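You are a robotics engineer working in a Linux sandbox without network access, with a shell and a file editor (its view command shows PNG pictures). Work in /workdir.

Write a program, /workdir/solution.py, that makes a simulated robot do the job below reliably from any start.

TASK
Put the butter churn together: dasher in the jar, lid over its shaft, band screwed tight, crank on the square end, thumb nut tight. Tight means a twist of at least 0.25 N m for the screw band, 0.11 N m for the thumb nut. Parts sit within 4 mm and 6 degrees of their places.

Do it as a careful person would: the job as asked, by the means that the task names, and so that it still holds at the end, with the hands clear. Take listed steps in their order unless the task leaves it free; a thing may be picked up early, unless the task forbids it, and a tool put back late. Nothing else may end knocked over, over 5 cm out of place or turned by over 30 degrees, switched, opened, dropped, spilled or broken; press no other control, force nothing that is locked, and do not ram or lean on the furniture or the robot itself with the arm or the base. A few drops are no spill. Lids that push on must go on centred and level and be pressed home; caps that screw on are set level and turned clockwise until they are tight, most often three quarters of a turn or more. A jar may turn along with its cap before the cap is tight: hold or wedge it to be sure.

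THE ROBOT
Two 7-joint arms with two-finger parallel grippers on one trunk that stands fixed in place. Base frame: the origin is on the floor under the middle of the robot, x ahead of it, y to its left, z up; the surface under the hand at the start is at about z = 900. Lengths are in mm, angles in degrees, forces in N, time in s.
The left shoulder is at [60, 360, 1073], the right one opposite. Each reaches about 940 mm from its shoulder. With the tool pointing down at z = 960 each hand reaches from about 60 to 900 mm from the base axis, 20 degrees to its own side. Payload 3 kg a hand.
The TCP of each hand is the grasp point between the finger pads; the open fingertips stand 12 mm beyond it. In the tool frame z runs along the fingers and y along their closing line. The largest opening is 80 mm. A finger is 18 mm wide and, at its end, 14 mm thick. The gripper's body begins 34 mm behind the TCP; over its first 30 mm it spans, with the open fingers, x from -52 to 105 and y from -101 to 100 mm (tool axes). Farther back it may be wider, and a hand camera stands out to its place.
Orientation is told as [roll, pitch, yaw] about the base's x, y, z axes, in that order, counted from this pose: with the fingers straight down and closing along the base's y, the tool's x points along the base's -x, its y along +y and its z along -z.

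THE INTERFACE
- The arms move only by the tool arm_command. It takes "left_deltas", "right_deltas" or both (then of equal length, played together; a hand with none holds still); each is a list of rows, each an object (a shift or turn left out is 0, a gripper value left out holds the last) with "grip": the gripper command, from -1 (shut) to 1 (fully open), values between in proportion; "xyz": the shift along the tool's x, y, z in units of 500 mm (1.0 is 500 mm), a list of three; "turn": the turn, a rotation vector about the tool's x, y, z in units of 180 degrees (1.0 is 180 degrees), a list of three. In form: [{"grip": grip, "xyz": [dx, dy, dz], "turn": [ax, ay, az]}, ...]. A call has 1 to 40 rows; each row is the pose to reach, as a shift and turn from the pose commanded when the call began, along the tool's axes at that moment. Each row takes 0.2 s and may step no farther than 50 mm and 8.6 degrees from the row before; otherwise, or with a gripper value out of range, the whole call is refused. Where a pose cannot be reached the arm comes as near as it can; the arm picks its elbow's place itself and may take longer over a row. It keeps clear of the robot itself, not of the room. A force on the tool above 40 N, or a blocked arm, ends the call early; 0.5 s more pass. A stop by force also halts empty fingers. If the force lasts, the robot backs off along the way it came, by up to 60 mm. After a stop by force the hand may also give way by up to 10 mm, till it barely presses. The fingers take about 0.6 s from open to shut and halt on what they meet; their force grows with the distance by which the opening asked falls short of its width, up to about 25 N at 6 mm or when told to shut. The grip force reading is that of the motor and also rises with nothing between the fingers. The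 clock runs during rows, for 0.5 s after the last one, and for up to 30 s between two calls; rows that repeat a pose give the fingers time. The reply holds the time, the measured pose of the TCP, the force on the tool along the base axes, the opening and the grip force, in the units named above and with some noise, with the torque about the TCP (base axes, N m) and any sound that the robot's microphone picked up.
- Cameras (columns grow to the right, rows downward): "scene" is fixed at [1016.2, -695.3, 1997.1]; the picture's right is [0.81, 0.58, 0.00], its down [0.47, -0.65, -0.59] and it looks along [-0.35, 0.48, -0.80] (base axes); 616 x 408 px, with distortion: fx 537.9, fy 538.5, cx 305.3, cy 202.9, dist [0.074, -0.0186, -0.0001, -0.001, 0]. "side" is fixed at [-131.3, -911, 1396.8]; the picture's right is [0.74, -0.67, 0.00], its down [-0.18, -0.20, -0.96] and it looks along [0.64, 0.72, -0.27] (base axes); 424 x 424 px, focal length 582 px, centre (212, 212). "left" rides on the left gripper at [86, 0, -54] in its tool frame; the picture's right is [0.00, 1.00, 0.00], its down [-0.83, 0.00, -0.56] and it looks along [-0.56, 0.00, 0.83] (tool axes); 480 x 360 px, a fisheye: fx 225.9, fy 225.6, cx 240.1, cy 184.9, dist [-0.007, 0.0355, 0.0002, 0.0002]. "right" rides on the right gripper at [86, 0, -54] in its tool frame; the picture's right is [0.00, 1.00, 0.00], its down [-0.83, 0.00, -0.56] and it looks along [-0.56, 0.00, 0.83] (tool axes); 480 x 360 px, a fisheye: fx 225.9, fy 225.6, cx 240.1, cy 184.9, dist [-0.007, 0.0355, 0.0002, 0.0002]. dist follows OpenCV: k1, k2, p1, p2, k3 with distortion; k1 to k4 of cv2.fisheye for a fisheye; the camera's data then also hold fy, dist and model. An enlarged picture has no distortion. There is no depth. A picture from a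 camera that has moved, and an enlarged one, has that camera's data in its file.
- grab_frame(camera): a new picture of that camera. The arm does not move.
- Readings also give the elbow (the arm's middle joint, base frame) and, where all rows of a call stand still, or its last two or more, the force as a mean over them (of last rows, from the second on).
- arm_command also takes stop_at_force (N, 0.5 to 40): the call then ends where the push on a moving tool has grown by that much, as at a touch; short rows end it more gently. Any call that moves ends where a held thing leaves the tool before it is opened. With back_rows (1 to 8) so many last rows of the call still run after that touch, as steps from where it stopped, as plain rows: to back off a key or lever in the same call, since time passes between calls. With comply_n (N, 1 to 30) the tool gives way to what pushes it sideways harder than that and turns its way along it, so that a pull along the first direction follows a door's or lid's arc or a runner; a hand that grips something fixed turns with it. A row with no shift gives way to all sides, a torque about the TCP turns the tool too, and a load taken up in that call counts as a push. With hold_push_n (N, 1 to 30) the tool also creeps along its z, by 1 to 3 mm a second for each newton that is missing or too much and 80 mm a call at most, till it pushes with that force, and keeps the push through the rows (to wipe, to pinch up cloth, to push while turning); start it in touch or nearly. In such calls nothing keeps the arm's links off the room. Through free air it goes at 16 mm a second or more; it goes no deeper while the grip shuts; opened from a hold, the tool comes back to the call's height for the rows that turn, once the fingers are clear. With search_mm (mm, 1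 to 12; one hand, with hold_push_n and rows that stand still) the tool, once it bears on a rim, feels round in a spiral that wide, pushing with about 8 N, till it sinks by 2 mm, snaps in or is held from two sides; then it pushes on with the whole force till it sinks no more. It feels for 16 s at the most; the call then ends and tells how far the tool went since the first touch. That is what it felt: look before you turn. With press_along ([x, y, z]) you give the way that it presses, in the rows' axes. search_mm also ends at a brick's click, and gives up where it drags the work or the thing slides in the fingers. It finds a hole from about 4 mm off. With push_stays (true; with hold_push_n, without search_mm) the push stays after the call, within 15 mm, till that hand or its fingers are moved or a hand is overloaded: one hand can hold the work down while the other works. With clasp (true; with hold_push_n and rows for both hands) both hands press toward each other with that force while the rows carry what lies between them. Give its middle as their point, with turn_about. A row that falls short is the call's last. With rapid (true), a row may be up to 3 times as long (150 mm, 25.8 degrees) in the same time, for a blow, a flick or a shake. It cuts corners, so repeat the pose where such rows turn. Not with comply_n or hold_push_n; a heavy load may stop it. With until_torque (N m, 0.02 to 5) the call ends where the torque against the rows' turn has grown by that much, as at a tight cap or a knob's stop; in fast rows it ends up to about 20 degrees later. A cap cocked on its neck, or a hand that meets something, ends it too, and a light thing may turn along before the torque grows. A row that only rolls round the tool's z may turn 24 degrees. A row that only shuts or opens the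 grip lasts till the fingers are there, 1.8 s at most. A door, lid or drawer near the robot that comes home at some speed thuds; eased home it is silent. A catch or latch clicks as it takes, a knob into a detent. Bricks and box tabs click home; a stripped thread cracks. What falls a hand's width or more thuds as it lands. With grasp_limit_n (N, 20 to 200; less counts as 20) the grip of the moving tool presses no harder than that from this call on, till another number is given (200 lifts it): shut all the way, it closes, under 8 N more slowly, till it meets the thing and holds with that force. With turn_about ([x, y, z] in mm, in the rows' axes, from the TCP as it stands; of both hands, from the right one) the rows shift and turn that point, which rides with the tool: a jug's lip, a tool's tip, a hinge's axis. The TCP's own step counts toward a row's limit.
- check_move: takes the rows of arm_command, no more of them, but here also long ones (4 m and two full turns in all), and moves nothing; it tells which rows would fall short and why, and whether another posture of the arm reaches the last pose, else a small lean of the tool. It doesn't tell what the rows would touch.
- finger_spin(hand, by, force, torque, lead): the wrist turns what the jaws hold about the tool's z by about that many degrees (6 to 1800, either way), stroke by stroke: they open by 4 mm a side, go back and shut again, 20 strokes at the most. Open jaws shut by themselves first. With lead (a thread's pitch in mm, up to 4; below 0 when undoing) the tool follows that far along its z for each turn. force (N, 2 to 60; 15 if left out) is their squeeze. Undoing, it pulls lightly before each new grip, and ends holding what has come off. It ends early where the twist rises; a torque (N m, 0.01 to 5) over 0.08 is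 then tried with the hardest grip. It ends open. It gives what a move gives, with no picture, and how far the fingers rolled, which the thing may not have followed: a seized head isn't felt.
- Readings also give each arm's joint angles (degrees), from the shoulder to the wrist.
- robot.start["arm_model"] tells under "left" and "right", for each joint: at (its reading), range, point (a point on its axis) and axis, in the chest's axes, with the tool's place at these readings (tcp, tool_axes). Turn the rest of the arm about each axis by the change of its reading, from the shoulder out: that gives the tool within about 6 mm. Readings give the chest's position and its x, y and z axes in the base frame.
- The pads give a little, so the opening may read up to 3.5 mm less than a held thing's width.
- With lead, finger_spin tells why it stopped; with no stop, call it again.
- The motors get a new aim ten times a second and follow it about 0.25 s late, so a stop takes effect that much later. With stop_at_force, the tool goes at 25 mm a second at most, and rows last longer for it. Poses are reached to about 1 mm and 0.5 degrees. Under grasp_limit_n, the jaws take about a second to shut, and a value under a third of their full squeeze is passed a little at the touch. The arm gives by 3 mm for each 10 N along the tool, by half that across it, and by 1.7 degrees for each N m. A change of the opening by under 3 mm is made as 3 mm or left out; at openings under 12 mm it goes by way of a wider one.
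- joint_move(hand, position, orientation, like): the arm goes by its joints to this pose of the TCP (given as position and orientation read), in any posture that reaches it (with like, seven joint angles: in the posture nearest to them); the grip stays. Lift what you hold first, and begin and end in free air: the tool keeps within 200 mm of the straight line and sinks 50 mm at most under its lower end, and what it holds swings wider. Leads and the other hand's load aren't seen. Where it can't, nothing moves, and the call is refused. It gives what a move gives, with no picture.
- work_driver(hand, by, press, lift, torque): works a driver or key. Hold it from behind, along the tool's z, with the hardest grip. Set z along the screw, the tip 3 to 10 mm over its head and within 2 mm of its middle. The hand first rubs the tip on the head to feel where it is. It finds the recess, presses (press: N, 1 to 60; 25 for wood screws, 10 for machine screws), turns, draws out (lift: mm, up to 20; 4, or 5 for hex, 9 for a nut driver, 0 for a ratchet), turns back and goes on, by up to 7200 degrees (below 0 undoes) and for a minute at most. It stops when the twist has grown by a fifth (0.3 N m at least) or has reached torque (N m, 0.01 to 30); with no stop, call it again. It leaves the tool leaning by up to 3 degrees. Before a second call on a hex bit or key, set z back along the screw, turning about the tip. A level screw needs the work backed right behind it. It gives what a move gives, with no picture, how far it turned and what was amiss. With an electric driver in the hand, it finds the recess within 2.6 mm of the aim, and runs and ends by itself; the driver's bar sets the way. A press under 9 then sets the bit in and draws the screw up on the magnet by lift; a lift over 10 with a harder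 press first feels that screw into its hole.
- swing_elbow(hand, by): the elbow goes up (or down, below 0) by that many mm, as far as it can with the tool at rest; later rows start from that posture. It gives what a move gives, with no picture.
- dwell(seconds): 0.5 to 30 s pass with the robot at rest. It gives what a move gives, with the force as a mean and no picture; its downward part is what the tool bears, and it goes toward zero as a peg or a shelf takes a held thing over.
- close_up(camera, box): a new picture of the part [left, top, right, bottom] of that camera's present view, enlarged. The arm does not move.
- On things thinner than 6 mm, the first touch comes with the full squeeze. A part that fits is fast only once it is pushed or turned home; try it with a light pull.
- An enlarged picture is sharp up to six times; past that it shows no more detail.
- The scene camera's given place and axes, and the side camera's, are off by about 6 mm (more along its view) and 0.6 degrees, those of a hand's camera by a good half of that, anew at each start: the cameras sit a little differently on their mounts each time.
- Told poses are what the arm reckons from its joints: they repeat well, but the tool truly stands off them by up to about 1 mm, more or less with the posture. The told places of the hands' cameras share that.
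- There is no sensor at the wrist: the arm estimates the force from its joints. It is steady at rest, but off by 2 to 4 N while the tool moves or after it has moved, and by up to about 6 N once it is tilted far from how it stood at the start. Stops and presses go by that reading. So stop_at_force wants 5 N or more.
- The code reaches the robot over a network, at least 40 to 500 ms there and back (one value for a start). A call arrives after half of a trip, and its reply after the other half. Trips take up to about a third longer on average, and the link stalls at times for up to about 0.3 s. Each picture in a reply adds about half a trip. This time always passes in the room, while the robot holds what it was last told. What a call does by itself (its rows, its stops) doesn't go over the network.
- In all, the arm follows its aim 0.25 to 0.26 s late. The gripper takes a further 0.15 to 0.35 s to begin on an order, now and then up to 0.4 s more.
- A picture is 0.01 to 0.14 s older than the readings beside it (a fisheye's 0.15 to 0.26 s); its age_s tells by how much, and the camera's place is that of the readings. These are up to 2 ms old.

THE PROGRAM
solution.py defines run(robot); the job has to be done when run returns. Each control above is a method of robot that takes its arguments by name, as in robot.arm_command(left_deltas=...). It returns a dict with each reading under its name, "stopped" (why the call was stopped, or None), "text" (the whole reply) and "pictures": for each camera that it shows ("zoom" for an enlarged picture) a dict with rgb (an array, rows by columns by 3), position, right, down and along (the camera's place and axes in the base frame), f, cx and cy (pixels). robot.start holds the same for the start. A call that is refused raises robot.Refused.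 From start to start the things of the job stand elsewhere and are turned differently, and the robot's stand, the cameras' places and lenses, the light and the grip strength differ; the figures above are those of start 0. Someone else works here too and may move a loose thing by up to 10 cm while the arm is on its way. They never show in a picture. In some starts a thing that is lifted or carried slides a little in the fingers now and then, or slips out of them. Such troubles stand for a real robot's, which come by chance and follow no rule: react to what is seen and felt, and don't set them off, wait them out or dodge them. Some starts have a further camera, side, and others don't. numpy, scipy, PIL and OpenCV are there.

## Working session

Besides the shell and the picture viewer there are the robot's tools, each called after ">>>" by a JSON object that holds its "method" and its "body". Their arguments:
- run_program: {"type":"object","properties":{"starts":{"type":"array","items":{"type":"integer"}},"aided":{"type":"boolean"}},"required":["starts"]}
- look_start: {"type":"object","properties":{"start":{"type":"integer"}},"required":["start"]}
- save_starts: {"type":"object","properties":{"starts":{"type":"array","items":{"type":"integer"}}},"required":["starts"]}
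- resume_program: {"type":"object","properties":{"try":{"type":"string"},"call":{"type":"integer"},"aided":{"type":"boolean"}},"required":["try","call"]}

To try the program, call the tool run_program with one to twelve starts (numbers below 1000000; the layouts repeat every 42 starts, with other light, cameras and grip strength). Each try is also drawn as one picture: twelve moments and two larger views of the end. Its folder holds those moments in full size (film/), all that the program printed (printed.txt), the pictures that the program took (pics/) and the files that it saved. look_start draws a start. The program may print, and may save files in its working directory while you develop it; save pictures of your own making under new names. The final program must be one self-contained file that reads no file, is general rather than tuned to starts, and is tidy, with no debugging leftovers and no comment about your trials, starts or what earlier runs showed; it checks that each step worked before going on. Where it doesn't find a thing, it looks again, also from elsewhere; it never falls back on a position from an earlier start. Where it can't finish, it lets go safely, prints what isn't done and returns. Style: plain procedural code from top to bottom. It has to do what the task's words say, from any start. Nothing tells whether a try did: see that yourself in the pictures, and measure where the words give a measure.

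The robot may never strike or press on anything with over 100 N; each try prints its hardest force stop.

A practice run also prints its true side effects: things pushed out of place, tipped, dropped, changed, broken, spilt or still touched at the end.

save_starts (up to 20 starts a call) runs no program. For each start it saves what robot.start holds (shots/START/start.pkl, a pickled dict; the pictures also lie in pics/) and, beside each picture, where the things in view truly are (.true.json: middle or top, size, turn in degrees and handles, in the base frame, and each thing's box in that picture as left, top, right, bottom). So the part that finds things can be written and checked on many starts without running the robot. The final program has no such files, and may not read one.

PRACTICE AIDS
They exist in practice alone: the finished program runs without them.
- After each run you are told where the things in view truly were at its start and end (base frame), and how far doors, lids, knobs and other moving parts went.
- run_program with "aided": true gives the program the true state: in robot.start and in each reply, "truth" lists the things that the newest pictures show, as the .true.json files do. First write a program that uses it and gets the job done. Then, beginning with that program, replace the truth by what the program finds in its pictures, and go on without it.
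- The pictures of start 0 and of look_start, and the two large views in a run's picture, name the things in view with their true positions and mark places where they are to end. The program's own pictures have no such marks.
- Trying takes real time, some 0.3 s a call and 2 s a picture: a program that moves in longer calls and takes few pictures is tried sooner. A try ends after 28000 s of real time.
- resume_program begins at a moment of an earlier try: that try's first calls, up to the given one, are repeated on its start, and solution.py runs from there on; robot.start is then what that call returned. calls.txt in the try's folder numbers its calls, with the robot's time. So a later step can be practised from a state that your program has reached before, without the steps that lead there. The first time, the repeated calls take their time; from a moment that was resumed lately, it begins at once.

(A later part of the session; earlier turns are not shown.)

```bash
cd /workdir/dev; ls -la; cat b.sh; cat head.py geo.py shapes.py
```

```text
total 248
drwxr-xr-x 2 agent agent 4096 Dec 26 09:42 .
drwxr-xr-x 9 agent agent 4096 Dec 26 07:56 ..
-rw-r--r-- 1 agent agent  278 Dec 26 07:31 C20.pkl
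-rw-r--r-- 1 agent agent 3385 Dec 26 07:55 arm.py
-rwxr-xr-x 1 agent agent  152 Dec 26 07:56 b.sh
-rw-r--r-- 1 agent agent 1762 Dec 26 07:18 base.py
-rw-r--r-- 1 agent agent 3416 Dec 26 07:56 dbg.py
-rw-r--r-- 1 agent agent 1909 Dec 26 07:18 e1.py
-rw-r--r-- 1 agent agent  952 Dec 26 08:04 e10.py
-rw-r--r-- 1 agent agent 2273 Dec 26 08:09 e11.py
-rw-r--r-- 1 agent agent 1450 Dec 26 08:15 e12.py
-rw-r--r-- 1 agent agent  954 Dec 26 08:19 e13.py
-rw-r--r-- 1 agent agent  934 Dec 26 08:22 e14.py
-rw-r--r-- 1 agent agent 1115 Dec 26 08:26 e15.py
-rw-r--r-- 1 agent agent 1315 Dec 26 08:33 e16.py
-rw-r--r-- 1 agent agent 1700 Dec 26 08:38 e17.py
-rw-r--r-- 1 agent agent  254 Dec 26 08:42 e18.py
-rw-r--r-- 1 agent agent  967 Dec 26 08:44 e19.py
-rw-r--r-- 1 agent agent 2605 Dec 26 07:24 e2.py
-rw-r--r-- 1 agent agent 1579 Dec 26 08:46 e20.py
-rw-r--r-- 1 agent agent  471 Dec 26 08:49 e21.py
-rw-r--r-- 1 agent agent  766 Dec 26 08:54 e22.py
-rw-r--r-- 1 agent agent 1349 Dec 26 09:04 e23.py
-rw-r--r-- 1 agent agent 1317 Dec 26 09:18 e24.py
-rw-r--r-- 1 agent agent 1587 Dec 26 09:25 e25.py
-rw-r--r-- 1 agent agent 1287 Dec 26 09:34 e26.py
-rw-r--r-- 1 agent agent 1457 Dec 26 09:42 e27.py
-rw-r--r-- 1 agent agent 3171 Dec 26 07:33 e3.py
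-rw-r--r-- 1 agent agent 1096 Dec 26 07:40 e4.py
-rw-r--r-- 1 agent agent 1885 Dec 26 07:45 e5.py
-rw-r--r-- 1 agent agent 1385 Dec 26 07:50 e6.py
-rw-r--r-- 1 agent agent 2503 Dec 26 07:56 e7.py
-rw-r--r-- 1 agent agent 1037 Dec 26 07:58 e8.py
-rw-r--r-- 1 agent agent 1239 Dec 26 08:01 e9.py
-rw-r--r-- 1 agent agent 2389 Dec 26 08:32 fing.pkl
-rw-r--r-- 1 agent agent 1175 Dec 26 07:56 geo.py
-rw-r--r-- 1 agent agent  180 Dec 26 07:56 head.py
-rw-r--r-- 1 agent agent 5180 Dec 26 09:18 motion.py
-rw-r--r-- 1 agent agent 5778 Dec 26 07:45 motion0.py
-rw-r--r-- 1 agent agent 6013 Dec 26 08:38 shapes.py
-rw-r--r-- 1 agent agent  923 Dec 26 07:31 t1.py
-rw-r--r-- 1 agent agent 1194 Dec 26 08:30 t10.py
-rw-r--r-- 1 agent agent 3667 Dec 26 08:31 t11.py
-rw-r--r-- 1 agent agent 3880 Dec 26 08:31 t12.py
-rw-r--r-- 1 agent agent  209 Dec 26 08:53 t13.py
-rw-r--r-- 1 agent agent 1456 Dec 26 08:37 t14.py
-rw-r--r-- 1 agent agent  271 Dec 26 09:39 t15.py
-rw-r--r-- 1 agent agent 1351 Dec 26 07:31 t2.py
-rw-r--r-- 1 agent agent 2346 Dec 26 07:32 t3.py
-rw-r--r-- 1 agent agent  869 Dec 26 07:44 t4.py
-rw-r--r-- 1 agent agent  808 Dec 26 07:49 t5.py
-rw-r--r-- 1 agent agent 1325 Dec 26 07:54 t6.py
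-rw-r--r-- 1 agent agent 1145 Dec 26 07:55 t7.py
-rw-r--r-- 1 agent agent  227 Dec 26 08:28 t8.py
-rw-r--r-- 1 agent agent  746 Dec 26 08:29 t9.py
-rw-r--r-- 1 agent agent 2348 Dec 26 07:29 t_cal.py
-rw-r--r-- 1 agent agent 7436 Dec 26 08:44 vision.py
-rw-r--r-- 1 agent agent 3079 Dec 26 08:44 xp.py
#!/bin/bash
cd /workdir/dev; cat head.py geo.py shapes.py vision.py arm.py motion.py xp.py $1.py > ../solution.py; python3 -m py_compile ../solution.py
import cv2
import numpy as np
from scipy import ndimage
from scipy.optimize import least_squares
from scipy.spatial.transform import Rotation

HANDS = ('left', 'right')
STATE = {}

# ---------------------------------------------------------------- poses

DOWN = np.diag([-1.0, 1.0, -1.0])


def pose(p=(0, 0, 0), R=None):
    T = np.eye(4)
    T[:3, 3] = p
    if R is not None:
        T[:3, :3] = R
    return T


def spin(axis, degrees):
    return Rotation.from_euler(axis, degrees, degrees=True).as_matrix()


def inv(T):
    return pose(-T[:3, :3].T @ T[:3, 3], T[:3, :3].T)


def apply(T, points):
    return np.asarray(points, float) @ T[:3, :3].T + T[:3, 3]


def nudged(T, d):
    """T shifted by d[:3] mm and turned about its own origin by d[3:] degrees (outer axes)."""
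    return pose(T[:3, 3] + d[:3], Rotation.from_rotvec(d[3:6], degrees=True).as_matrix() @ T[:3, :3])


def gap(A, B):
    """The nudge that takes A to B."""
    return np.r_[B[:3, 3] - A[:3, 3], Rotation.from_matrix(B[:3, :3] @ A[:3, :3].T).as_rotvec(degrees=True)]


def raised(T, dz):
    return pose(T[:3, 3] + [0, 0, dz], T[:3, :3])


def tilt_of(T):
    return np.degrees(np.arccos(np.clip(T[2, 2], -1, 1)))


def yaw_of(T):
    return np.degrees(np.arctan2(T[1, 0], T[0, 0]))


def unit(v):
    return v / np.maximum(np.linalg.norm(v, axis=-1, keepdims=True), 1e-9)


# ---------------------------------------------------------------- shapes of the parts
# A shape is a list of pieces in the part's own frame (z up its axis, origin at its foot):
#   ('round', x, y, radius, z0, z1, edges)       a solid cylinder; edges from top, bottom and sides
#   ('block', x, y, half_x, half_y, z0, z1, edges)  a solid box
#   ('ring', x, y, radius, z) and ('line', corners)  lines that hide nothing


def square(half, z):
    return ('line', [(half, half, z), (-half, half, z), (-half, -half, z), (half, -half, z), (half, half, z)])


def paddle(along_x):
    """Two opposite blades of the dasher."""
    rim = [(6, 0), (22.8, 0), (25.3, 2.5), (25.3, 65), (19.8, 70.7), (6, 70.7)]
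    lines = [('line', [(s * a, b, z) if along_x else (b, s * a, z) for a, z in rim]) for s in (1, -1) for b in (2.45, -2.45)]
    return lines + [('block', 0, 0) + ((25.2, 2.4) if along_x else (2.4, 25.2)) + (0, 65, '')]


TIP = [('round', 0, 0, 2.5, 186.2, 196.5, 's'), ('ring', 0, 0, 1.5, 197.5), ('block', 0, 0, 3.07, 3.07, 172.5, 186.2, 'ts')]
SHAPES = {
    'jar': [('ring', 0, 0, 27.3, 150), ('ring', 0, 0, 30.5, 150), ('ring', 0, 0, 47, 110), ('round', 0, 0, 47, 10, 110, 's')],
    'dasher': TIP + [('round', 0, 0, 5.05, 70.7, 172.2, 'ts')] + paddle(True) + paddle(False),
    'lid': [('round', 0, 0, 30.8, 4.4, 6.4, 't'), ('round', 0, 0, 10.92, 6.4, 31.2, 'bs'), ('ring', 0, 0, 10.1, 32), ('ring', 0, 0, 5.45, 32)],
    'band': [('round', 0, 0, 33.7, 2, 16.3, 'ts'), ('ring', 0, 0, 24.95, 16.3), ('round', 0, 0, 34.3, 0.2, 1.5, 'b')],
    'crank': [('round', 0, 0, 10.0, 0, 14.2, 'tbs'), square(3.42, 14.2), ('block', 28, 0, 20, 6.3, 0, 5.1, ''),
              ('line', [(11, 6.3, 5.1), (45, 6.3, 5.1)]), ('line', [(11, -6.3, 5.1), (45, -6.3, 5.1)]), ('round', 55.3, 0, 8.55, 12, 39, 's')],
    'nut': [('round', 0, 0, 10.35, 3.7, 13.4, 'tbs'), ('ring', 0, 0, 2.77, 14), ('round', 0, 0, 7.6, 0, 3.7, 'b')],
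}


def outline(shape, eye, step):
    """Points along the edges of a shape as they are seen from eye, with their directions and their piece's number."""
    points, ways, pieces = [], [], []

    def add(p, t, k):
        points.append(p), ways.append(t), pieces.append(np.full(len(p), k))

    def line(a, b, k):
        a, b = np.array(a, float), np.array(b, float)
        n = max(2, int(np.linalg.norm(b - a) / step))
        add(a + (np.arange(n)[:, None] + 0.5) / n * (b - a), np.tile(unit(b - a), (n, 1)), k)

    def ring(x, y, r, z, k):
        a = np.linspace(0, 2 * np.pi, max(8, int(2 * np.pi * r / step)), endpoint=False)
        add(np.c_[x + r * np.cos(a), y + r * np.sin(a), 0 * a + z], np.c_[-np.sin(a), np.cos(a), 0 * a], k)

    for k, (kind, *d) in enumerate(shape):
        if kind == 'ring':
            ring(*d, k)
        elif kind == 'line':
            for a, b in zip(d[0], d[0][1:]):
                line(a, b, k)
        elif kind == 'round':
            x, y, r, z0, z1, edges = d
            for z in [z1] * ('t' in edges) + [z0] * ('b' in edges):
                ring(x, y, r, z, k + (0.1 if z == z1 else 0.2))
            far = np.hypot(eye[0] - x, eye[1] - y)
            if 's' in edges and far > 1.2 * r:
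                for s in (1, -1):
                    a = np.arctan2(eye[1] - y, eye[0] - x) + s * np.arccos(r / far)
                    ends = [(x + r * np.cos(a), y + r * np.sin(a), z) for z in (z0, z1)[::s]]
                    line(*ends, k + 0.3)
        else:
            x, y, hx, hy, z0, z1, edges = d
            corners = [(x + hx, y + hy), (x - hx, y + hy), (x - hx, y - hy), (x + hx, y - hy)]
            for a, b in zip(corners, corners[1:] + corners[:1]):
                for z in [z1] * ('t' in edges) + [z0] * ('b' in edges):
                    line(a + (z,), b + (z,), k + (0.1 if z == z1 else 0.2))
                if 's' in edges:
                    line(a + (z0,), a + (z1,), k + 0.3)
    return np.vstack(points), np.vstack(ways), np.concatenate(pieces)


def hidden(points, eye, shape, grow=-0.15):
    """Which points lie behind a solid piece of the shape."""
    ray = eye - points
    ray = np.where(abs(ray) < 1e-9, 1e-9, ray)
    out = np.zeros(len(points), bool)
    for kind, *d in shape:
        if kind == 'round':
            x, y, r, z0, z1, _ = d
            t = np.sort(np.c_[z0 - grow - points[:, 2], z1 + grow - points[:, 2]] / ray[:, 2:], 1)
            lo, hi = np.maximum(t[:, 0], 0), np.minimum(t[:, 1], 1)
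            p = points[:, :2] - (x, y)
            t = np.clip(-(p * ray[:, :2]).sum(1) / (ray[:, :2] ** 2).sum(1), lo, hi)
            out |= (lo < hi) & (np.linalg.norm(p + t[:, None] * ray[:, :2], axis=1) < r + grow)
        elif kind == 'block':
            x, y, hx, hy, z0, z1, _ = d
            a = (np.array([x - hx, y - hy, z0]) - grow - points) / ray
            b = (np.array([x + hx, y + hy, z1]) + grow - points) / ray
            out |= np.maximum(np.minimum(a, b).max(1), 0) < np.minimum(np.maximum(a, b).min(1), 1)
    return out


def gripper_shape(width):
    """What of the gripper stands in its own camera's view, in the tool frame."""
    shape = [('block', 0, 0, 26, 101, -100, -35, '')]
    for s in (1, -1):
        shape += [('block', 0, s * (width / 2 + 7), 9, 7, -9, 12, ''), ('block', 0, s * (width / 2 + 13), 10, 10, -22, -4, ''),
                  ('block', 0, s * (width / 2 + 17), 11, 11, -36, -20, '')]
    return shape


def finger_edges(width):
    """The edges of the fingers and of the palm that the hand's camera sees, in the tool frame."""
    edges = [((9, 1, 9.1), (9, 12.5, 9.1)), ((9, 9.28, 7), (9, 9.28, -5)), ((9, 14.34, 6), (9, 14.34, -5)),
             ((9, 1.5, -6), (9, 7, -6)), ((-8.87, 1, -6), (-8.87, 7, -6)), ((8, 8.11, -6), (-7.9, 8.11, -6)),
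             ((9, 16.75, -8), (9, 26.43, -23)), ((9, 9.08, -8), (9, 17.77, -22)), ((-8.87, 8.67, -8), (-8.87, 12.98, -16))]
    palm = ('line', [(16.2, -45, -35.18), (16.2, 45, -35.18)])
    return [palm] + [('line', [(x, s * (width / 2 + y), z) for x, y, z in edge]) for s in (1, -1) for edge in edges]
```

```bash
cd /workdir/dev; cat vision.py arm.py motion.py
```

```text
# ---------------------------------------------------------------- fitting shapes to pictures


def make_view(picture, mount=np.eye(4), blockers=()):
    """A picture with its camera's pose (corrected by mount) and the shapes that hide parts of it."""
    u, _, v = np.linalg.svd(np.array([picture['right'], picture['down'], picture['along']]).T)
    told = pose(picture['position'], u @ v)
    return {'told': told, 'T': told @ mount, 'f': np.array([picture['f'], picture.get('fy', picture['f'])]),
            'c': np.array([picture['cx'], picture['cy']]) - 0.5, 'model': picture.get('model'), 'dist': picture.get('dist'),
            'rgb': picture['rgb'], 'tone': np.log(picture['rgb'].astype(np.float32) + 40), 'blockers': list(blockers), 'slopes': {}}


def project(view, points):
    q = apply(inv(view['T']), points)
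    if view['model'] == 'fisheye':
        r = np.hypot(q[..., :1], q[..., 1:2]) + 1e-9
        t, k = np.arctan2(r, q[..., 2:]), view['dist']
        flat = q[..., :2] / r * t * (1 + k[0] * t ** 2 + k[1] * t ** 4 + k[2] * t ** 6 + k[3] * t ** 8)
    else:
        flat = q[..., :2] / np.maximum(q[..., 2:], 1.0)
        if view['model'] == 'radial':
            r2 = np.minimum((flat ** 2).sum(-1, keepdims=True), 1.5)
            flat = flat * (1 + view['dist'][0] * r2 + view['dist'][1] * r2 ** 2)
    return flat * view['f'] + view['c']


def in_picture(view, uv, border=3):
    h, w = view['rgb'].shape[:2]
    inside = (uv[..., 0] > border) & (uv[..., 0] < w - border) & (uv[..., 1] > border) & (uv[..., 1] < h - border)
    if view['model'] == 'fisheye':
        inside &= np.linalg.norm(uv - view['c'], axis=-1) < 0.5 * w
    return inside


def unblocked(view, points):
    clear = np.ones(len(points), bool)
    for shape, T in view['blockers']:
        clear &= ~hidden(apply(inv(T), points), apply(inv(T), view['T'][:3, 3]), shape, 0.8)
    return clear


def sample(image, uv):
    flat = uv.reshape(-1, 2).astype(np.float32)
    padded = np.zeros((-(-len(flat) // 1024) * 1024, 2), np.float32)
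    padded[:len(flat)] = flat
    out = cv2.remap(image, padded.reshape(-1, 1024, 2), None, cv2.INTER_LINEAR, borderMode=cv2.BORDER_REPLICATE)
    return out.reshape((-1,) + image.shape[2:])[:len(flat)].reshape(uv.shape[:-1] + image.shape[2:])


def pixels_per_mm(view, point):
    return np.linalg.norm(project(view, point + view['T'][:3, 0]) - project(view, point))


def visible_edges(view, shape, T, step):
    """The edge points of a shape at T that the view shows: in the shape's frame, with their normals in the picture."""
    eye = apply(inv(T), view['T'][:3, 3])
    points, ways, pieces = outline(shape, eye, step)
    uv = project(view, apply(T, points))
    along = project(view, apply(T, points + 0.1 * ways)) - uv
    keep = ~hidden(points, eye, shape) & unblocked(view, apply(T, points)) & in_picture(view, uv)
    return points[keep], unit(along[keep]) @ [[0, -1], [1, 0]], pieces[keep]


def edge_strength(view, uv, normals, blur):
    """How clearly an edge with these normals passes through the pixels uv, from 0 to 1."""
    blur = round(max(blur, 0.7), 1)
    if blur not in view['slopes']:
        soft = cv2.GaussianBlur(view['tone'], (0, 0), blur)
        gx, gy = (cv2.Sobel(soft, cv2.CV_32F, dx, 1 - dx, scale=blur / 8) for dx in (1, 0))
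        view['slopes'][blur] = np.dstack([(gx * gx).sum(2), (gx * gy).sum(2), (gy * gy).sum(2)])
    xx, xy, yy = np.moveaxis(sample(view['slopes'][blur], uv), -1, 0)
    nx, ny = normals[..., 0], normals[..., 1]
    across = xx * nx * nx + 2 * xy * nx * ny + yy * ny * ny
    return np.maximum(across - 2 * (xx + yy - across), 0) / (xx + yy + 0.06 ** 2) * in_picture(view, uv)


def search(views, shape, poses, shifts, grain):
    """The best of the poses, each shifted by each of shifts, with its score."""
    best = (None, -1.0)
    for T in np.reshape(poses, (-1, 4, 4)):
        total, count = np.zeros(len(shifts)), 1e-9
        for view in views:
            points, normals, _ = visible_edges(view, shape, T, max(2.0 * grain, 1.5))
            if len(points):
                uv = project(view, apply(T, points) + shifts[:, None])
                total += edge_strength(view, uv, normals, 0.6 * grain * pixels_per_mm(view, apply(T, points.mean(0)))).sum(1)
                count += len(points)
        if total.max() / count > best[1]:
            best = (nudged(T, np.r_[shifts[total.argmax()], 0, 0, 0]), total.max() / count)
    return best


def grid(reach, grain):
    """Shifts on a lattice that reaches so far along x, y and z."""
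    axes = [np.arange(-int(r / grain), int(r / grain) + 1) * grain for r in reach]
    return np.stack(np.meshgrid(*axes), -1).reshape(-1, 3).astype(float)


def nearest_edges(view, uv, normals, window):
    """How far along its normal the picture's edge lies from each point (pixels), and how clear it is."""
    steps = np.arange(-2 * (int(window) + 4), 2 * (int(window) + 4) + 1) / 2
    beside = normals @ [[0, 1], [-1, 0]]
    strip = uv[:, None, None] + normals[:, None, None] * steps[:, None, None] + beside[:, None, None] * np.arange(-2, 3)[:, None]
    profile = sample(view['tone'], strip).mean(2)
    slope = np.linalg.norm(ndimage.gaussian_filter1d(profile, 2.0, axis=1, order=1, mode='nearest'), axis=2) * 2
    peak = np.zeros(slope.shape, bool)
    peak[:, 1:-1] = (slope[:, 1:-1] >= slope[:, :-2]) & (slope[:, 1:-1] > slope[:, 2:]) & (abs(steps[1:-1]) <= window)
    k = np.clip((peak * np.sqrt(slope) * np.exp(-(steps / window) ** 2)).argmax(1), 1, len(steps) - 2)
    a, b, c = (slope[np.arange(len(k)), k + j] for j in (-1, 0, 1))
    found = peak[np.arange(len(k)), k]
    offset = steps[k] + 0.25 * np.clip((a - c) / np.minimum(a - 2 * b + c, -1e-9), -1, 1)
    return offset, found * b ** 2 / (b ** 2 + 0.04 ** 2)


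def fit(views, shape, T, doubt, reach=2.0, prior=None, step=1.0):
    """Move a shape from T until its edges lie on the pictures' edges.

    doubt gives the standard deviations (mm, degrees) by which it may be off prior. Returns the pose and the share of
    its visible edges that the pictures bear out.
    """
    prior = T if prior is None else prior
    support = 0.0
    for window in np.geomspace(reach, 0.3, 8):
        rows, misses, weights, borne = [], [], [], []
        for view in views:
            points, normals, _ = visible_edges(view, shape, T, step)
            if len(points) < 5:
                continue
            scale = pixels_per_mm(view, apply(T, points.mean(0)))
            uv = project(view, apply(T, points))
            span = max(window * scale, 2.5)
            offset, clear = nearest_edges(view, uv, normals, span)
            moved = [project(view, apply(nudged(T, 0.01 * e), points)) - uv for e in np.eye(6)]
            rows.append(np.stack([(m * normals).sum(1) for m in moved], 1) * 100 / span)
            misses.append(offset / span), weights.append(clear), borne.append(clear * (abs(offset) < 0.7 * span))
        if not rows:
            return T, 0.0
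        J, miss, weight = np.vstack(rows), np.concatenate(misses), np.concatenate(weights)
        stiff = np.diag(1 / np.maximum(doubt, 1e-3) ** 2)
        d = np.zeros(6)
        for _ in range(4):
            w = weight / (1 + ((miss - J @ d) / 0.3) ** 2)
            d = np.linalg.solve(J.T @ (w[:, None] * J) + stiff, J.T @ (w * miss) + stiff @ gap(T, prior))
        T, support = nudged(T, d), np.concatenate(borne).mean()
    return T, support


# ---------------------------------------------------------------- the arms' geometry
# A stance is a tool pose written as x, y, z, yaw, lean, roll. With a positive lean the camera's side of the hand dips.


def pose_of(stances):
    stances = np.asarray(stances, float)
    T = np.zeros(stances.shape[:-1] + (4, 4))
    turn = Rotation.from_euler('ZYX', stances[..., 3:].reshape(-1, 3) * [1, -1, 1], degrees=True).as_matrix()
    T[..., :3, :3], T[..., :3, 3], T[..., 3, 3] = (turn @ DOWN).reshape(T[..., :3, :3].shape), stances[..., :3], 1
    return T


def stance_of(hand, T):
    """The stance of a tool pose, with the yaw counted the way the wrist can turn."""
    angles = Rotation.from_matrix((T[..., :3, :3] @ DOWN).reshape(-1, 3, 3)).as_euler('ZYX', degrees=True) * [1, -1, 1]
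    stances = np.concatenate([T[..., :3, 3], angles.reshape(T.shape[:-2] + (3,))], -1)
    middle = bearing(hand, stances) + (45 if hand == 'right' else -45)
    stances[..., 3] = (stances[..., 3] - middle + 180) % 360 - 180 + middle
    return stances


def shoulder(hand):
    return apply(STATE['chest'], STATE['arms'][hand]['point'][0])


def bearing(hand, points):
    way = np.asarray(points)[..., :2] - shoulder(hand)[:2]
    return np.degrees(np.arctan2(way[..., 1], way[..., 0]))


def links(hand, q):
    """For rows of joint angles: the tool's axes and place, and a point on each joint with its axis."""
    arm = STATE['arms'][hand]
    R, p = np.tile(STATE['chest'][:3, :3], (len(q), 1, 1)), STATE['chest'][:3, 3]
    points, axes = [], []
    for axis, point, angle in zip(unit(np.array(arm['axis'])), np.array(arm['point']), np.radians(q - arm['at']).T):
        points.append(R @ point + p), axes.append(R @ axis)
        R = R @ Rotation.from_rotvec(angle[:, None] * axis).as_matrix()
        p = points[-1] - R @ point
    return R @ np.array(arm['tool_axes']).T, R @ arm['tcp'] + p, np.stack(points, 1), np.stack(axes, 1)


def follow(hand, q, routes):
    """Play routes of stances through from the joint angles q, as the arm would.

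    Returns the joint angles at each stance and the ease up to there: the least distance in degrees from a joint's end,
    from the stretched arm and from a swinging shoulder. It is negative where the arm would fall short.
    """
    low, high = np.array(STATE['arms'][hand]['range']).T + np.array([[0, 0, 0, 22, 0, 0, 0], [0] * 7])
    q = np.tile(q, (len(routes), 1)) if np.ndim(q) == 1 else np.array(q, float)
    ease, angles, eases = np.full(len(q), 99.0), [], []
    for a, b in zip(routes.swapaxes(0, 1), routes.swapaxes(0, 1)[1:]):
        count = int((abs(b - a) / [30, 30, 30, 9, 6, 6]).max()) + 1
        for share in np.r_[np.arange(1, count + 1) / count, 1]:
            T = pose_of(a + share * (b - a))
            R, p, points, axes = links(hand, q)
            miss = np.c_[(T[:, :3, 3] - p) / 1000, Rotation.from_matrix(T[:, :3, :3] @ R.swapaxes(1, 2)).as_rotvec()]
            J = np.concatenate([np.cross(axes, p[:, None] - points) / 1000, axes], 2)
            step = np.degrees(J @ np.linalg.solve(J.swapaxes(1, 2) @ J + 1e-5 * np.eye(6), miss[..., None]))[..., 0]
            q = q + np.clip(step, -40, 40)
            ease = np.minimum(ease, np.minimum(np.minimum(q - low, high - q).min(1), 2 * (30 - abs(step).max(1))))
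        angles.append(q), eases.append(ease)
    return np.stack(angles, 1), np.stack(eases, 1)


# ---------------------------------------------------------------- moving and looking


def act(control, **arguments):
    reply = getattr(STATE['robot'], control)(**arguments)
    if 'left_position' in reply:
        STATE['read'] = reply
    return reply


def reading(hand, what):
    return np.array(STATE['read'][hand + '_' + what], float)


def tool(hand):
    return pose(reading(hand, 'position'), spin('xyz', reading(hand, 'orientation')) @ DOWN)


def commanded(hand):
    return STATE['aims'].setdefault(hand, (tool(hand), 0))[0]


def send(paths, opening=None, **options):
    """One call that takes each hand through its tool poses. Keeps track of the commanded poses, from which rows count."""
    deltas = {}
    for hand, poses in paths.items():
        steps = [gap(np.eye(4), inv(commanded(hand)) @ T) for T in poses]
        grip = {} if opening is None else {'grip': float(np.clip(opening / 40 - 1, -1, 1))}
        deltas[hand + '_deltas'] = [dict(grip, xyz=(d[:3] / 500).tolist(), turn=(d[3:] / 180).tolist()) for d in steps]
    reply = act('arm_command', **deltas, **options)
    arrived = not reply['stopped'] and 'out of reach' not in reply['text']
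    for hand, poses in paths.items():
        miss, count = gap(poses[-1], tool(hand)), STATE['aims'].pop(hand)[1]
        if arrived and 'hold_push_n' not in options and np.linalg.norm(miss[:3]) < 2.5 and np.linalg.norm(miss[3:]) < 1.3:
            STATE['aims'][hand] = (nudged(poses[-1], miss / (count + 1)), min(count + 1, 6))
    return arrived


def rows_through(hand, targets, step):
    """The stances of the rows that lead from the commanded pose through the targets."""
    corners = stance_of(hand, np.array([commanded(hand)] + list(np.reshape(targets, (-1, 4, 4)))))
    rows = []
    for a, b in zip(corners, corners[1:]):
        turn = np.hypot(b[3] - a[3], np.linalg.norm(b[4:] - a[4:])) + 0.7 * abs(b[5] - a[5])
        count = int(max(np.linalg.norm(b[:3] - a[:3]) / step, turn / 8.0)) + 1
        rows += [a + (b - a) * k / count for k in range(1, count + 1)]
    return rows


def move_hands(targets, opening=None, step=45.0, rest=0, **options):
    """Take each hand through one or more tool poses in straight lines. Tells whether they got there."""
    rows = {hand: rows_through(hand, goals, step) for hand, goals in targets.items()}
    total = max(map(len, rows.values())) + rest
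    rows = {hand: np.array(own + own[-1:] * (total - len(own))) for hand, own in rows.items()}
    done = 0
    while done < total:
        swing = np.max([abs(own[done:, 3:] - own[done, 3:]).sum(1) for own in rows.values()], 0)
        count = min(40, np.argmax(np.r_[swing, 999] > 165))
        if not send({hand: pose_of(own[done:done + count]) for hand, own in rows.items()}, opening, **options):
            return False
        done += count
    return True


def move(hand, targets, opening=None, step=45.0, rest=0, **options):
    return move_hands({hand: targets}, opening, step, rest, **options)


def jaws(hand, opening, **options):
    """Drive the fingers to this opening and return the width they then have."""
    act('arm_command', **{hand + '_deltas': [{'grip': float(np.clip(opening / 40 - 1, -1, 1))}]}, **options)
    return float(reading(hand, 'grip_width'))


def turned(T, centre, degrees, rise=0.0):
    """T turned about the upright line through centre."""
    return pose(np.add(centre, [0, 0, rise]), spin('z', degrees)) @ pose(-np.asarray(centre)) @ T


def hand_view(hand, picture):
    return make_view(picture, STATE['mounts'][hand], [(gripper_shape(reading(hand, 'grip_width')), tool(hand))])


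def zoom(hand, centre, radius):
    """An enlarged view of the surroundings of a point from this hand's camera."""
    lens = dict(STATE['lenses'][hand], T=tool(hand) @ STATE['cameras'][hand] @ STATE['mounts'][hand])
    uv, size = project(lens, centre), lens['rgb'].shape[1::-1]
    half = np.clip(radius * pixels_per_mm(lens, centre), 40, 170)
    uv = np.clip(uv, half, np.array(size) - half)
    return hand_view(hand, act('close_up', camera=hand, box=np.r_[uv - half, uv + half].round().astype(int).tolist())['pictures']['zoom'])


def calibrate(hand):
    """Find how the hand's camera sits on its mount, from where it sees the fingers."""
    STATE['mounts'][hand] = np.eye(4)
    view = dict(zoom(hand, apply(tool(hand), [0, 0, -3]), 46), blockers=[])
    view['T'] = inv(tool(hand)) @ view['told']
    shape = finger_edges(reading(hand, 'grip_width'))
    T = search([view], shape, np.eye(4), grid([9, 9, 9], 1), 1)[0]
    T, support = fit([view], shape, T, np.array([4, 4, 4, 0.3, 0.3, 0.3]), prior=np.eye(4), step=0.6)
    STATE['mounts'][hand] = inv(view['T']) @ inv(T) @ view['T']
    return support


def begin(robot):
    STATE.clear()
    STATE.update(robot=robot, read=robot.start, aims={}, arms=robot.start['arm_model'],
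                 chest=pose(robot.start['chest position'], np.array(robot.start['chest axes']).T),
                 mounts={hand: np.eye(4) for hand in HANDS}, lenses={hand: make_view(robot.start['pictures'][hand]) for hand in HANDS})
    STATE['cameras'] = {hand: inv(tool(hand)) @ STATE['lenses'][hand]['told'] for hand in HANDS}
```

```bash
cd /workdir/dev; cat xp.py dbg.py t7.py t13.py; cat e27.py
```

```text
import pickle, types
np.set_printoptions(suppress=True, linewidth=170, precision=2)
def aim(p, yaw=0.0, lean=0.0): return pose_of(np.r_[p, yaw, lean, 0])
def say(tag, hand):
    r = STATE['read']
    print(tag, 't', r['time_s'], r[hand + '_position'], stance_of(hand, tool(hand))[3:].round(1), 'F', r[hand + '_force'], 'M', r[hand + '_moment'], 'w', r[hand + '_grip_width'], r[hand + '_grip_force'], (r['stopped'] or '')[:110])
    x = [l for l in r['text'].split('\n') if not l.startswith(('left_', 'right_', 'chest', 'time_s', 'left joints', 'right joints', 'truth', 'stopped', 'stops so'))]
    if x: print('   TEXT', x)
def truth(r=None):
    r = r or act('grab_frame', camera='scene')
    return {t['name'].split()[-1]: t for t in r['truth'] if t['name'] != 'lid'}
def tell(names=None):
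    T = truth()
    print('   TRUTH', ' '.join(f"{k}{[int(x) for x in T[k]['centre']]}y{T[k]['yaw']:.0f}t{T[k]['tilt']}" for k in (names or SHAPES) if k in T))
MID = {'jar': (0, 0, 135), 'dasher': (0, 0, 170), 'lid': (0, 0, 14), 'band': (0, 0, 8), 'crank': (25, 0, 15), 'nut': (0, 0, 7)}
RAD = {'jar': 55, 'dasher': 40, 'lid': 42, 'band': 45, 'crank': 48, 'nut': 22}
def look(hand, centre, radius, name):
    v = zoom(hand, np.array(centre, float), radius)
    STATE['n'] = STATE.get('n', 0) + 1
    pickle.dump(dict(v, tool=tool(hand), tone=None), open('v%03d_%s.pkl' % (STATE['n'], name), 'wb'))
    return v
def locate(hand, name, T, reach=8, turns=(0,), doubt=(5, 5, 0.5, 0, 0, 5), shape=None, v=None):
    shape = shape or SHAPES[name]
    v = v or look(hand, apply(T, MID[name]), RAD[name], name)
    T1, s = search([v], shape, [T @ pose(R=spin('z', a)) for a in turns], grid([reach, reach, 0], 1), 1)
    T1, su = fit([v], shape, T1, np.array(doubt, float), prior=T1)
    print('locate', name, T1[:3, 3].round(2), 'yaw %.1f tilt %.1f score %.2f sup %.2f' % (yaw_of(T1), tilt_of(T1), s, su))
    return T1, v
def in_hand(hand, name, G, v=None):
    T = tool(hand) @ G
    v = v or look(hand, apply(T, MID[name]), RAD[name], 'h_' + name)
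    T1, s = search([v], SHAPES[name], [tool(hand) @ pose(R=spin('y', a)) @ G for a in range(-12, 13, 3)], grid([6, 1, 6], 1) @ tool(hand)[:3, :3].T, 1)
    T1, su = fit([v], SHAPES[name], T1, np.array([3, 3, 3, 3, 3, 3.0]), prior=T1)
    print('in hand', name, gap(T, T1).round(2), 'score %.2f sup %.2f' % (s, su))
    return inv(tool(hand)) @ T1
def resume(robot, s):
    st = pickle.load(open('/workdir/shots/%d/start.pkl' % s, 'rb'))
    begin(types.SimpleNamespace(start=st)); STATE['robot'] = robot; STATE['read'] = robot.start
def tl(names=None):
    T = truth(STATE['read'])
    print('   truth', ' '.join(f"{k}{[int(x) for x in T[k]['centre']]}y{T[k]['yaw']:.0f}t{T[k]['tilt']}" for k in (names or SHAPES) if k in T))
def keep(v, hand, name):
    STATE['n'] = STATE.get('n', 0) + 1
    pickle.dump(dict(v, tool=tool(hand), tone=None, hand=hand, width=float(reading(hand, 'grip_width')), q={h: reading(h, 'joint angles') for h in HANDS}, tools={h: tool(h) for h in HANDS}), open('v%03d_%s.pkl' % (STATE['n'], name), 'wb'))
    return v
import sys,pickle,glob,json,os
exec(''.join(open('/workdir/dev/'+f+'.py').read() for f in ['head','geo','shapes','vision']))
def draw(view,items,size=560,step=1.0):
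    im=view['rgb'][:,:,::-1].copy(); s=size/max(im.shape[:2]); im=cv2.resize(im,None,fx=s,fy=s,interpolation=cv2.INTER_CUBIC)
    for shape,T in items:
        p,n,k=visible_edges(view,shape,T,step)
        if not len(p): continue
        for u in project(view,apply(T,p)):
            cv2.circle(im,tuple(np.round(((u+.5)*s-.5)*16).astype(int)),14,(0,255,0),-1,cv2.LINE_AA,4)
    c=np.zeros((size,size,3),np.uint8); c[:im.shape[0],:im.shape[1]]=im[:size,:size]
    return c
def sheet(ims,name,n=3):
    ims=list(ims); n=min(n,len(ims))
    while len(ims)%n: ims.append(np.zeros_like(ims[0]))
    cv2.imwrite(name,np.vstack([np.hstack(ims[i:i+n]) for i in range(0,len(ims),n)]))
def groups(view,shape,T,win=0.8):
    p,n,k=visible_edges(view,shape,T,0.7); sc=pixels_per_mm(view,apply(T,p.mean(0)))
    o,c=nearest_edges(view,project(view,apply(T,p)),n,win*sc)
    return ' '.join(f"{g:.1f}:{np.median(o[(k==g)&(c>.3)])/sc:+.2f}({(c[k==g]>.3).mean():.1f})" for g in np.unique(k) if ((k==g)&(c>.3)).sum()>2)
np.set_printoptions(suppress=True,precision=2,linewidth=170)
def fitdims(sets,fn,dims,wins=(2,1.5,1,.8,.6,.5,.4,.3,.3),dsig=None):
    """sets: list of [views,T,doubt]"""
    names=list(dims); x=np.array([dims[k] for k in names],float); x0=x.copy(); n=len(x)
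    pri=[s[1].copy() for s in sets]
    sig=np.array([(dsig or {}).get(k,2.0) for k in names])
    for win in wins:
        H=np.zeros((n+6*len(sets),)*2); b=np.zeros(len(H))
        sh=fn(**dict(zip(names,x)))
        for si,(views,T,doubt) in enumerate(sets):
            for v in views:
                eye=apply(inv(T),v['T'][:3,3]); P,W,K=outline(sh,eye,0.6)
                uv=project(v,apply(T,P)); al=project(v,apply(T,P+.1*W))-uv
                keep=~hidden(P,eye,sh)&unblocked(v,apply(T,P))&in_picture(v,uv); N=unit(al)@[[0,-1],[1,0]]
                sc=pixels_per_mm(v,apply(T,P[keep].mean(0))); span=max(win*sc,2.5)
                o,c=nearest_edges(v,uv[keep],N[keep],span)
                J=np.zeros((keep.sum(),len(H)))
                for j in range(n):
                    for e in (1e-4,-1e-4):
                        y=x.copy(); y[j]+=e; P2=outline(fn(**dict(zip(names,y))),eye,0.6)[0]
                        if len(P2)==len(P): J[:,j]=((project(v,apply(T,P2))-uv)*N).sum(1)[keep]/e; break
                for j,e in enumerate(np.eye(6)):
                    J[:,n+6*si+j]=((project(v,apply(nudged(T,.01*e),P))-uv)*N).sum(1)[keep]*100
                J/=span; m=o/span; w=c/(1+(m/.4)**2)
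                H+=J.T@(w[:,None]*J); b+=J.T@(w*m)
            S=np.diag(1/np.maximum(doubt,1e-3)**2); i=slice(n+6*si,n+6*si+6); H[i,i]+=S; b[i]+=S@gap(T,pri[si])
        H[:n,:n]+=np.diag(1/sig**2); b[:n]+=(x0-x)/sig**2
        d=np.linalg.solve(H,b); x+=d[:n]
        for si,s in enumerate(sets): s[1]=nudged(s[1],d[n+6*si:n+6*si+6])
    out=dict(zip(names,np.round(x,2).tolist())); print(out); print([s[1][:3,3].round(2) for s in sets],[round(yaw_of(s[1]),1) for s in sets])
    return fn(**out)
def LV(f):
    n,pic,C,Tt,w=pickle.load(open(glob.glob(f)[0],'rb')); v=make_view(pic,C,[(gripper_shape(w),Tt)]); v['tool']=Tt; return v
def LV(f):
    v=pickle.load(open(sorted(glob.glob(f))[0],'rb')); v['tone']=np.log(v['rgb'].astype(np.float32)+40); v['slopes']={}; return v
exec(open('/workdir/dev/dbg.py').read()); exec(open('/workdir/dev/arm.py').read())
import time
def load(s):
    st=pickle.load(open(f'/workdir/shots/{s}/start.pkl','rb'))
    T={}
    for f in glob.glob(f'/workdir/shots/{s}/pics/*.true.json'):
        for t in json.load(open(f))['things']:
            if t['name']!='lid': T[t['name'].split()[-1]]=t
    return st,T
if __name__=='__main__':
  for s in [20,0,3,17,2,12,15,25,28]:
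    st,T=load(s); STATE={'arms':st['arm_model'],'chest':pose(st['chest position'],np.array(st['chest axes']).T)}
    J=np.array(T['jar']['centre'][:2])
    for h in ('left','right'):
        q0=np.array(st[h+'_joint angles']); s0=np.r_[st[h+'_position'],0,0,0]; az=bearing(h,J); sg=1 if h=='right' else -1
        for lean in (40,-40):
            ys=az+sg*np.arange(-120,230,10)
            R=np.array([[s0,np.r_[(s0[:2]+J)/2,1170,y,lean/2,0],np.r_[J,1150,y,lean,0],np.r_[J,1053,y,lean,0]] for y in ys])
            t=time.time(); q,e=follow(h,q0,R)
            print(s,h[0],int(np.linalg.norm(J-shoulder(h)[:2])),f'{lean:3d}',''.join('.' if x<0 else str(min(9,int(x/5))) for x in e[:,-1]),'%.2f'%(time.time()-t))
exec(open('/workdir/dev/dbg.py').read())
F=[f for a in sys.argv[2:] for f in sorted(glob.glob('/workdir/runs/%s*/v*.pkl'%a))]
n=int(sys.argv[1])
sheet([draw(LV(f),[],1600//n) for f in F],'/workdir/v/a.png',n)
SURVEY = [(480, 160, 0, 0), (450, 380, 0, 0), (660, 380, 0, 0), (660, 160, 0, 0), (700, 330, -110, -15), (760, 340, -175, -30), (790, 135, -190, -30), (590, 170, -190, -30)]
def run(robot):
    begin(robot)
    print({k: v for k, v in act('check_move', left_deltas=[{'xyz': [-0.1, 0, 0]}, {'xyz': [-1.2, 0, 0]}]).items() if k != 'truth'})
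    for k, (x, y, yaw, lean) in enumerate(SURVEY):
        ok = move_hands({'left': aim((x, y, 1200), yaw, lean), 'right': aim((x, -y, 1200), -yaw, lean)}, 40, rest=2)
        if k == 0:
            print(STATE['read'].get('pictures', {}).keys(), [calibrate(h) for h in HANDS])
        print(k, ok, STATE['read']['time_s'], [reading(h, 'joint angles').round() for h in HANDS])
        for h in HANDS:
            keep(hand_view(h, act('grab_frame', camera=h)['pictures'][h]), h, 'survey')
    T = dict(truth(robot.start), **truth()); pickle.dump((T, STATE['mounts']), open('truth.pkl', 'wb'))
    move_hands({'left': aim((380, 520, 1230), -90), 'right': aim((380, -520, 1230), 90)})
    J = np.array(T['jar']['centre']); h = 'left' if J[1] > 0 else 'right'; sg = 1 if h == 'right' else -1
    b = bearing(h, J); u = spin('z', b)[:, 0]
    for d, z, yaw, lean in ((0, 1190, b + 160 * sg, -30), (0, 1130, b + 160 * sg, -30), (-40, 1130, b + 90 * sg, 0), (-40, 1130, b, 0), (-90, 1120, b, 30)):
        ok = move(h, aim(np.r_[J[:2], z] + d * u, yaw, lean), rest=1)
        keep(zoom(h, np.r_[J[:2], 1010], 85), h, 'jar')
```

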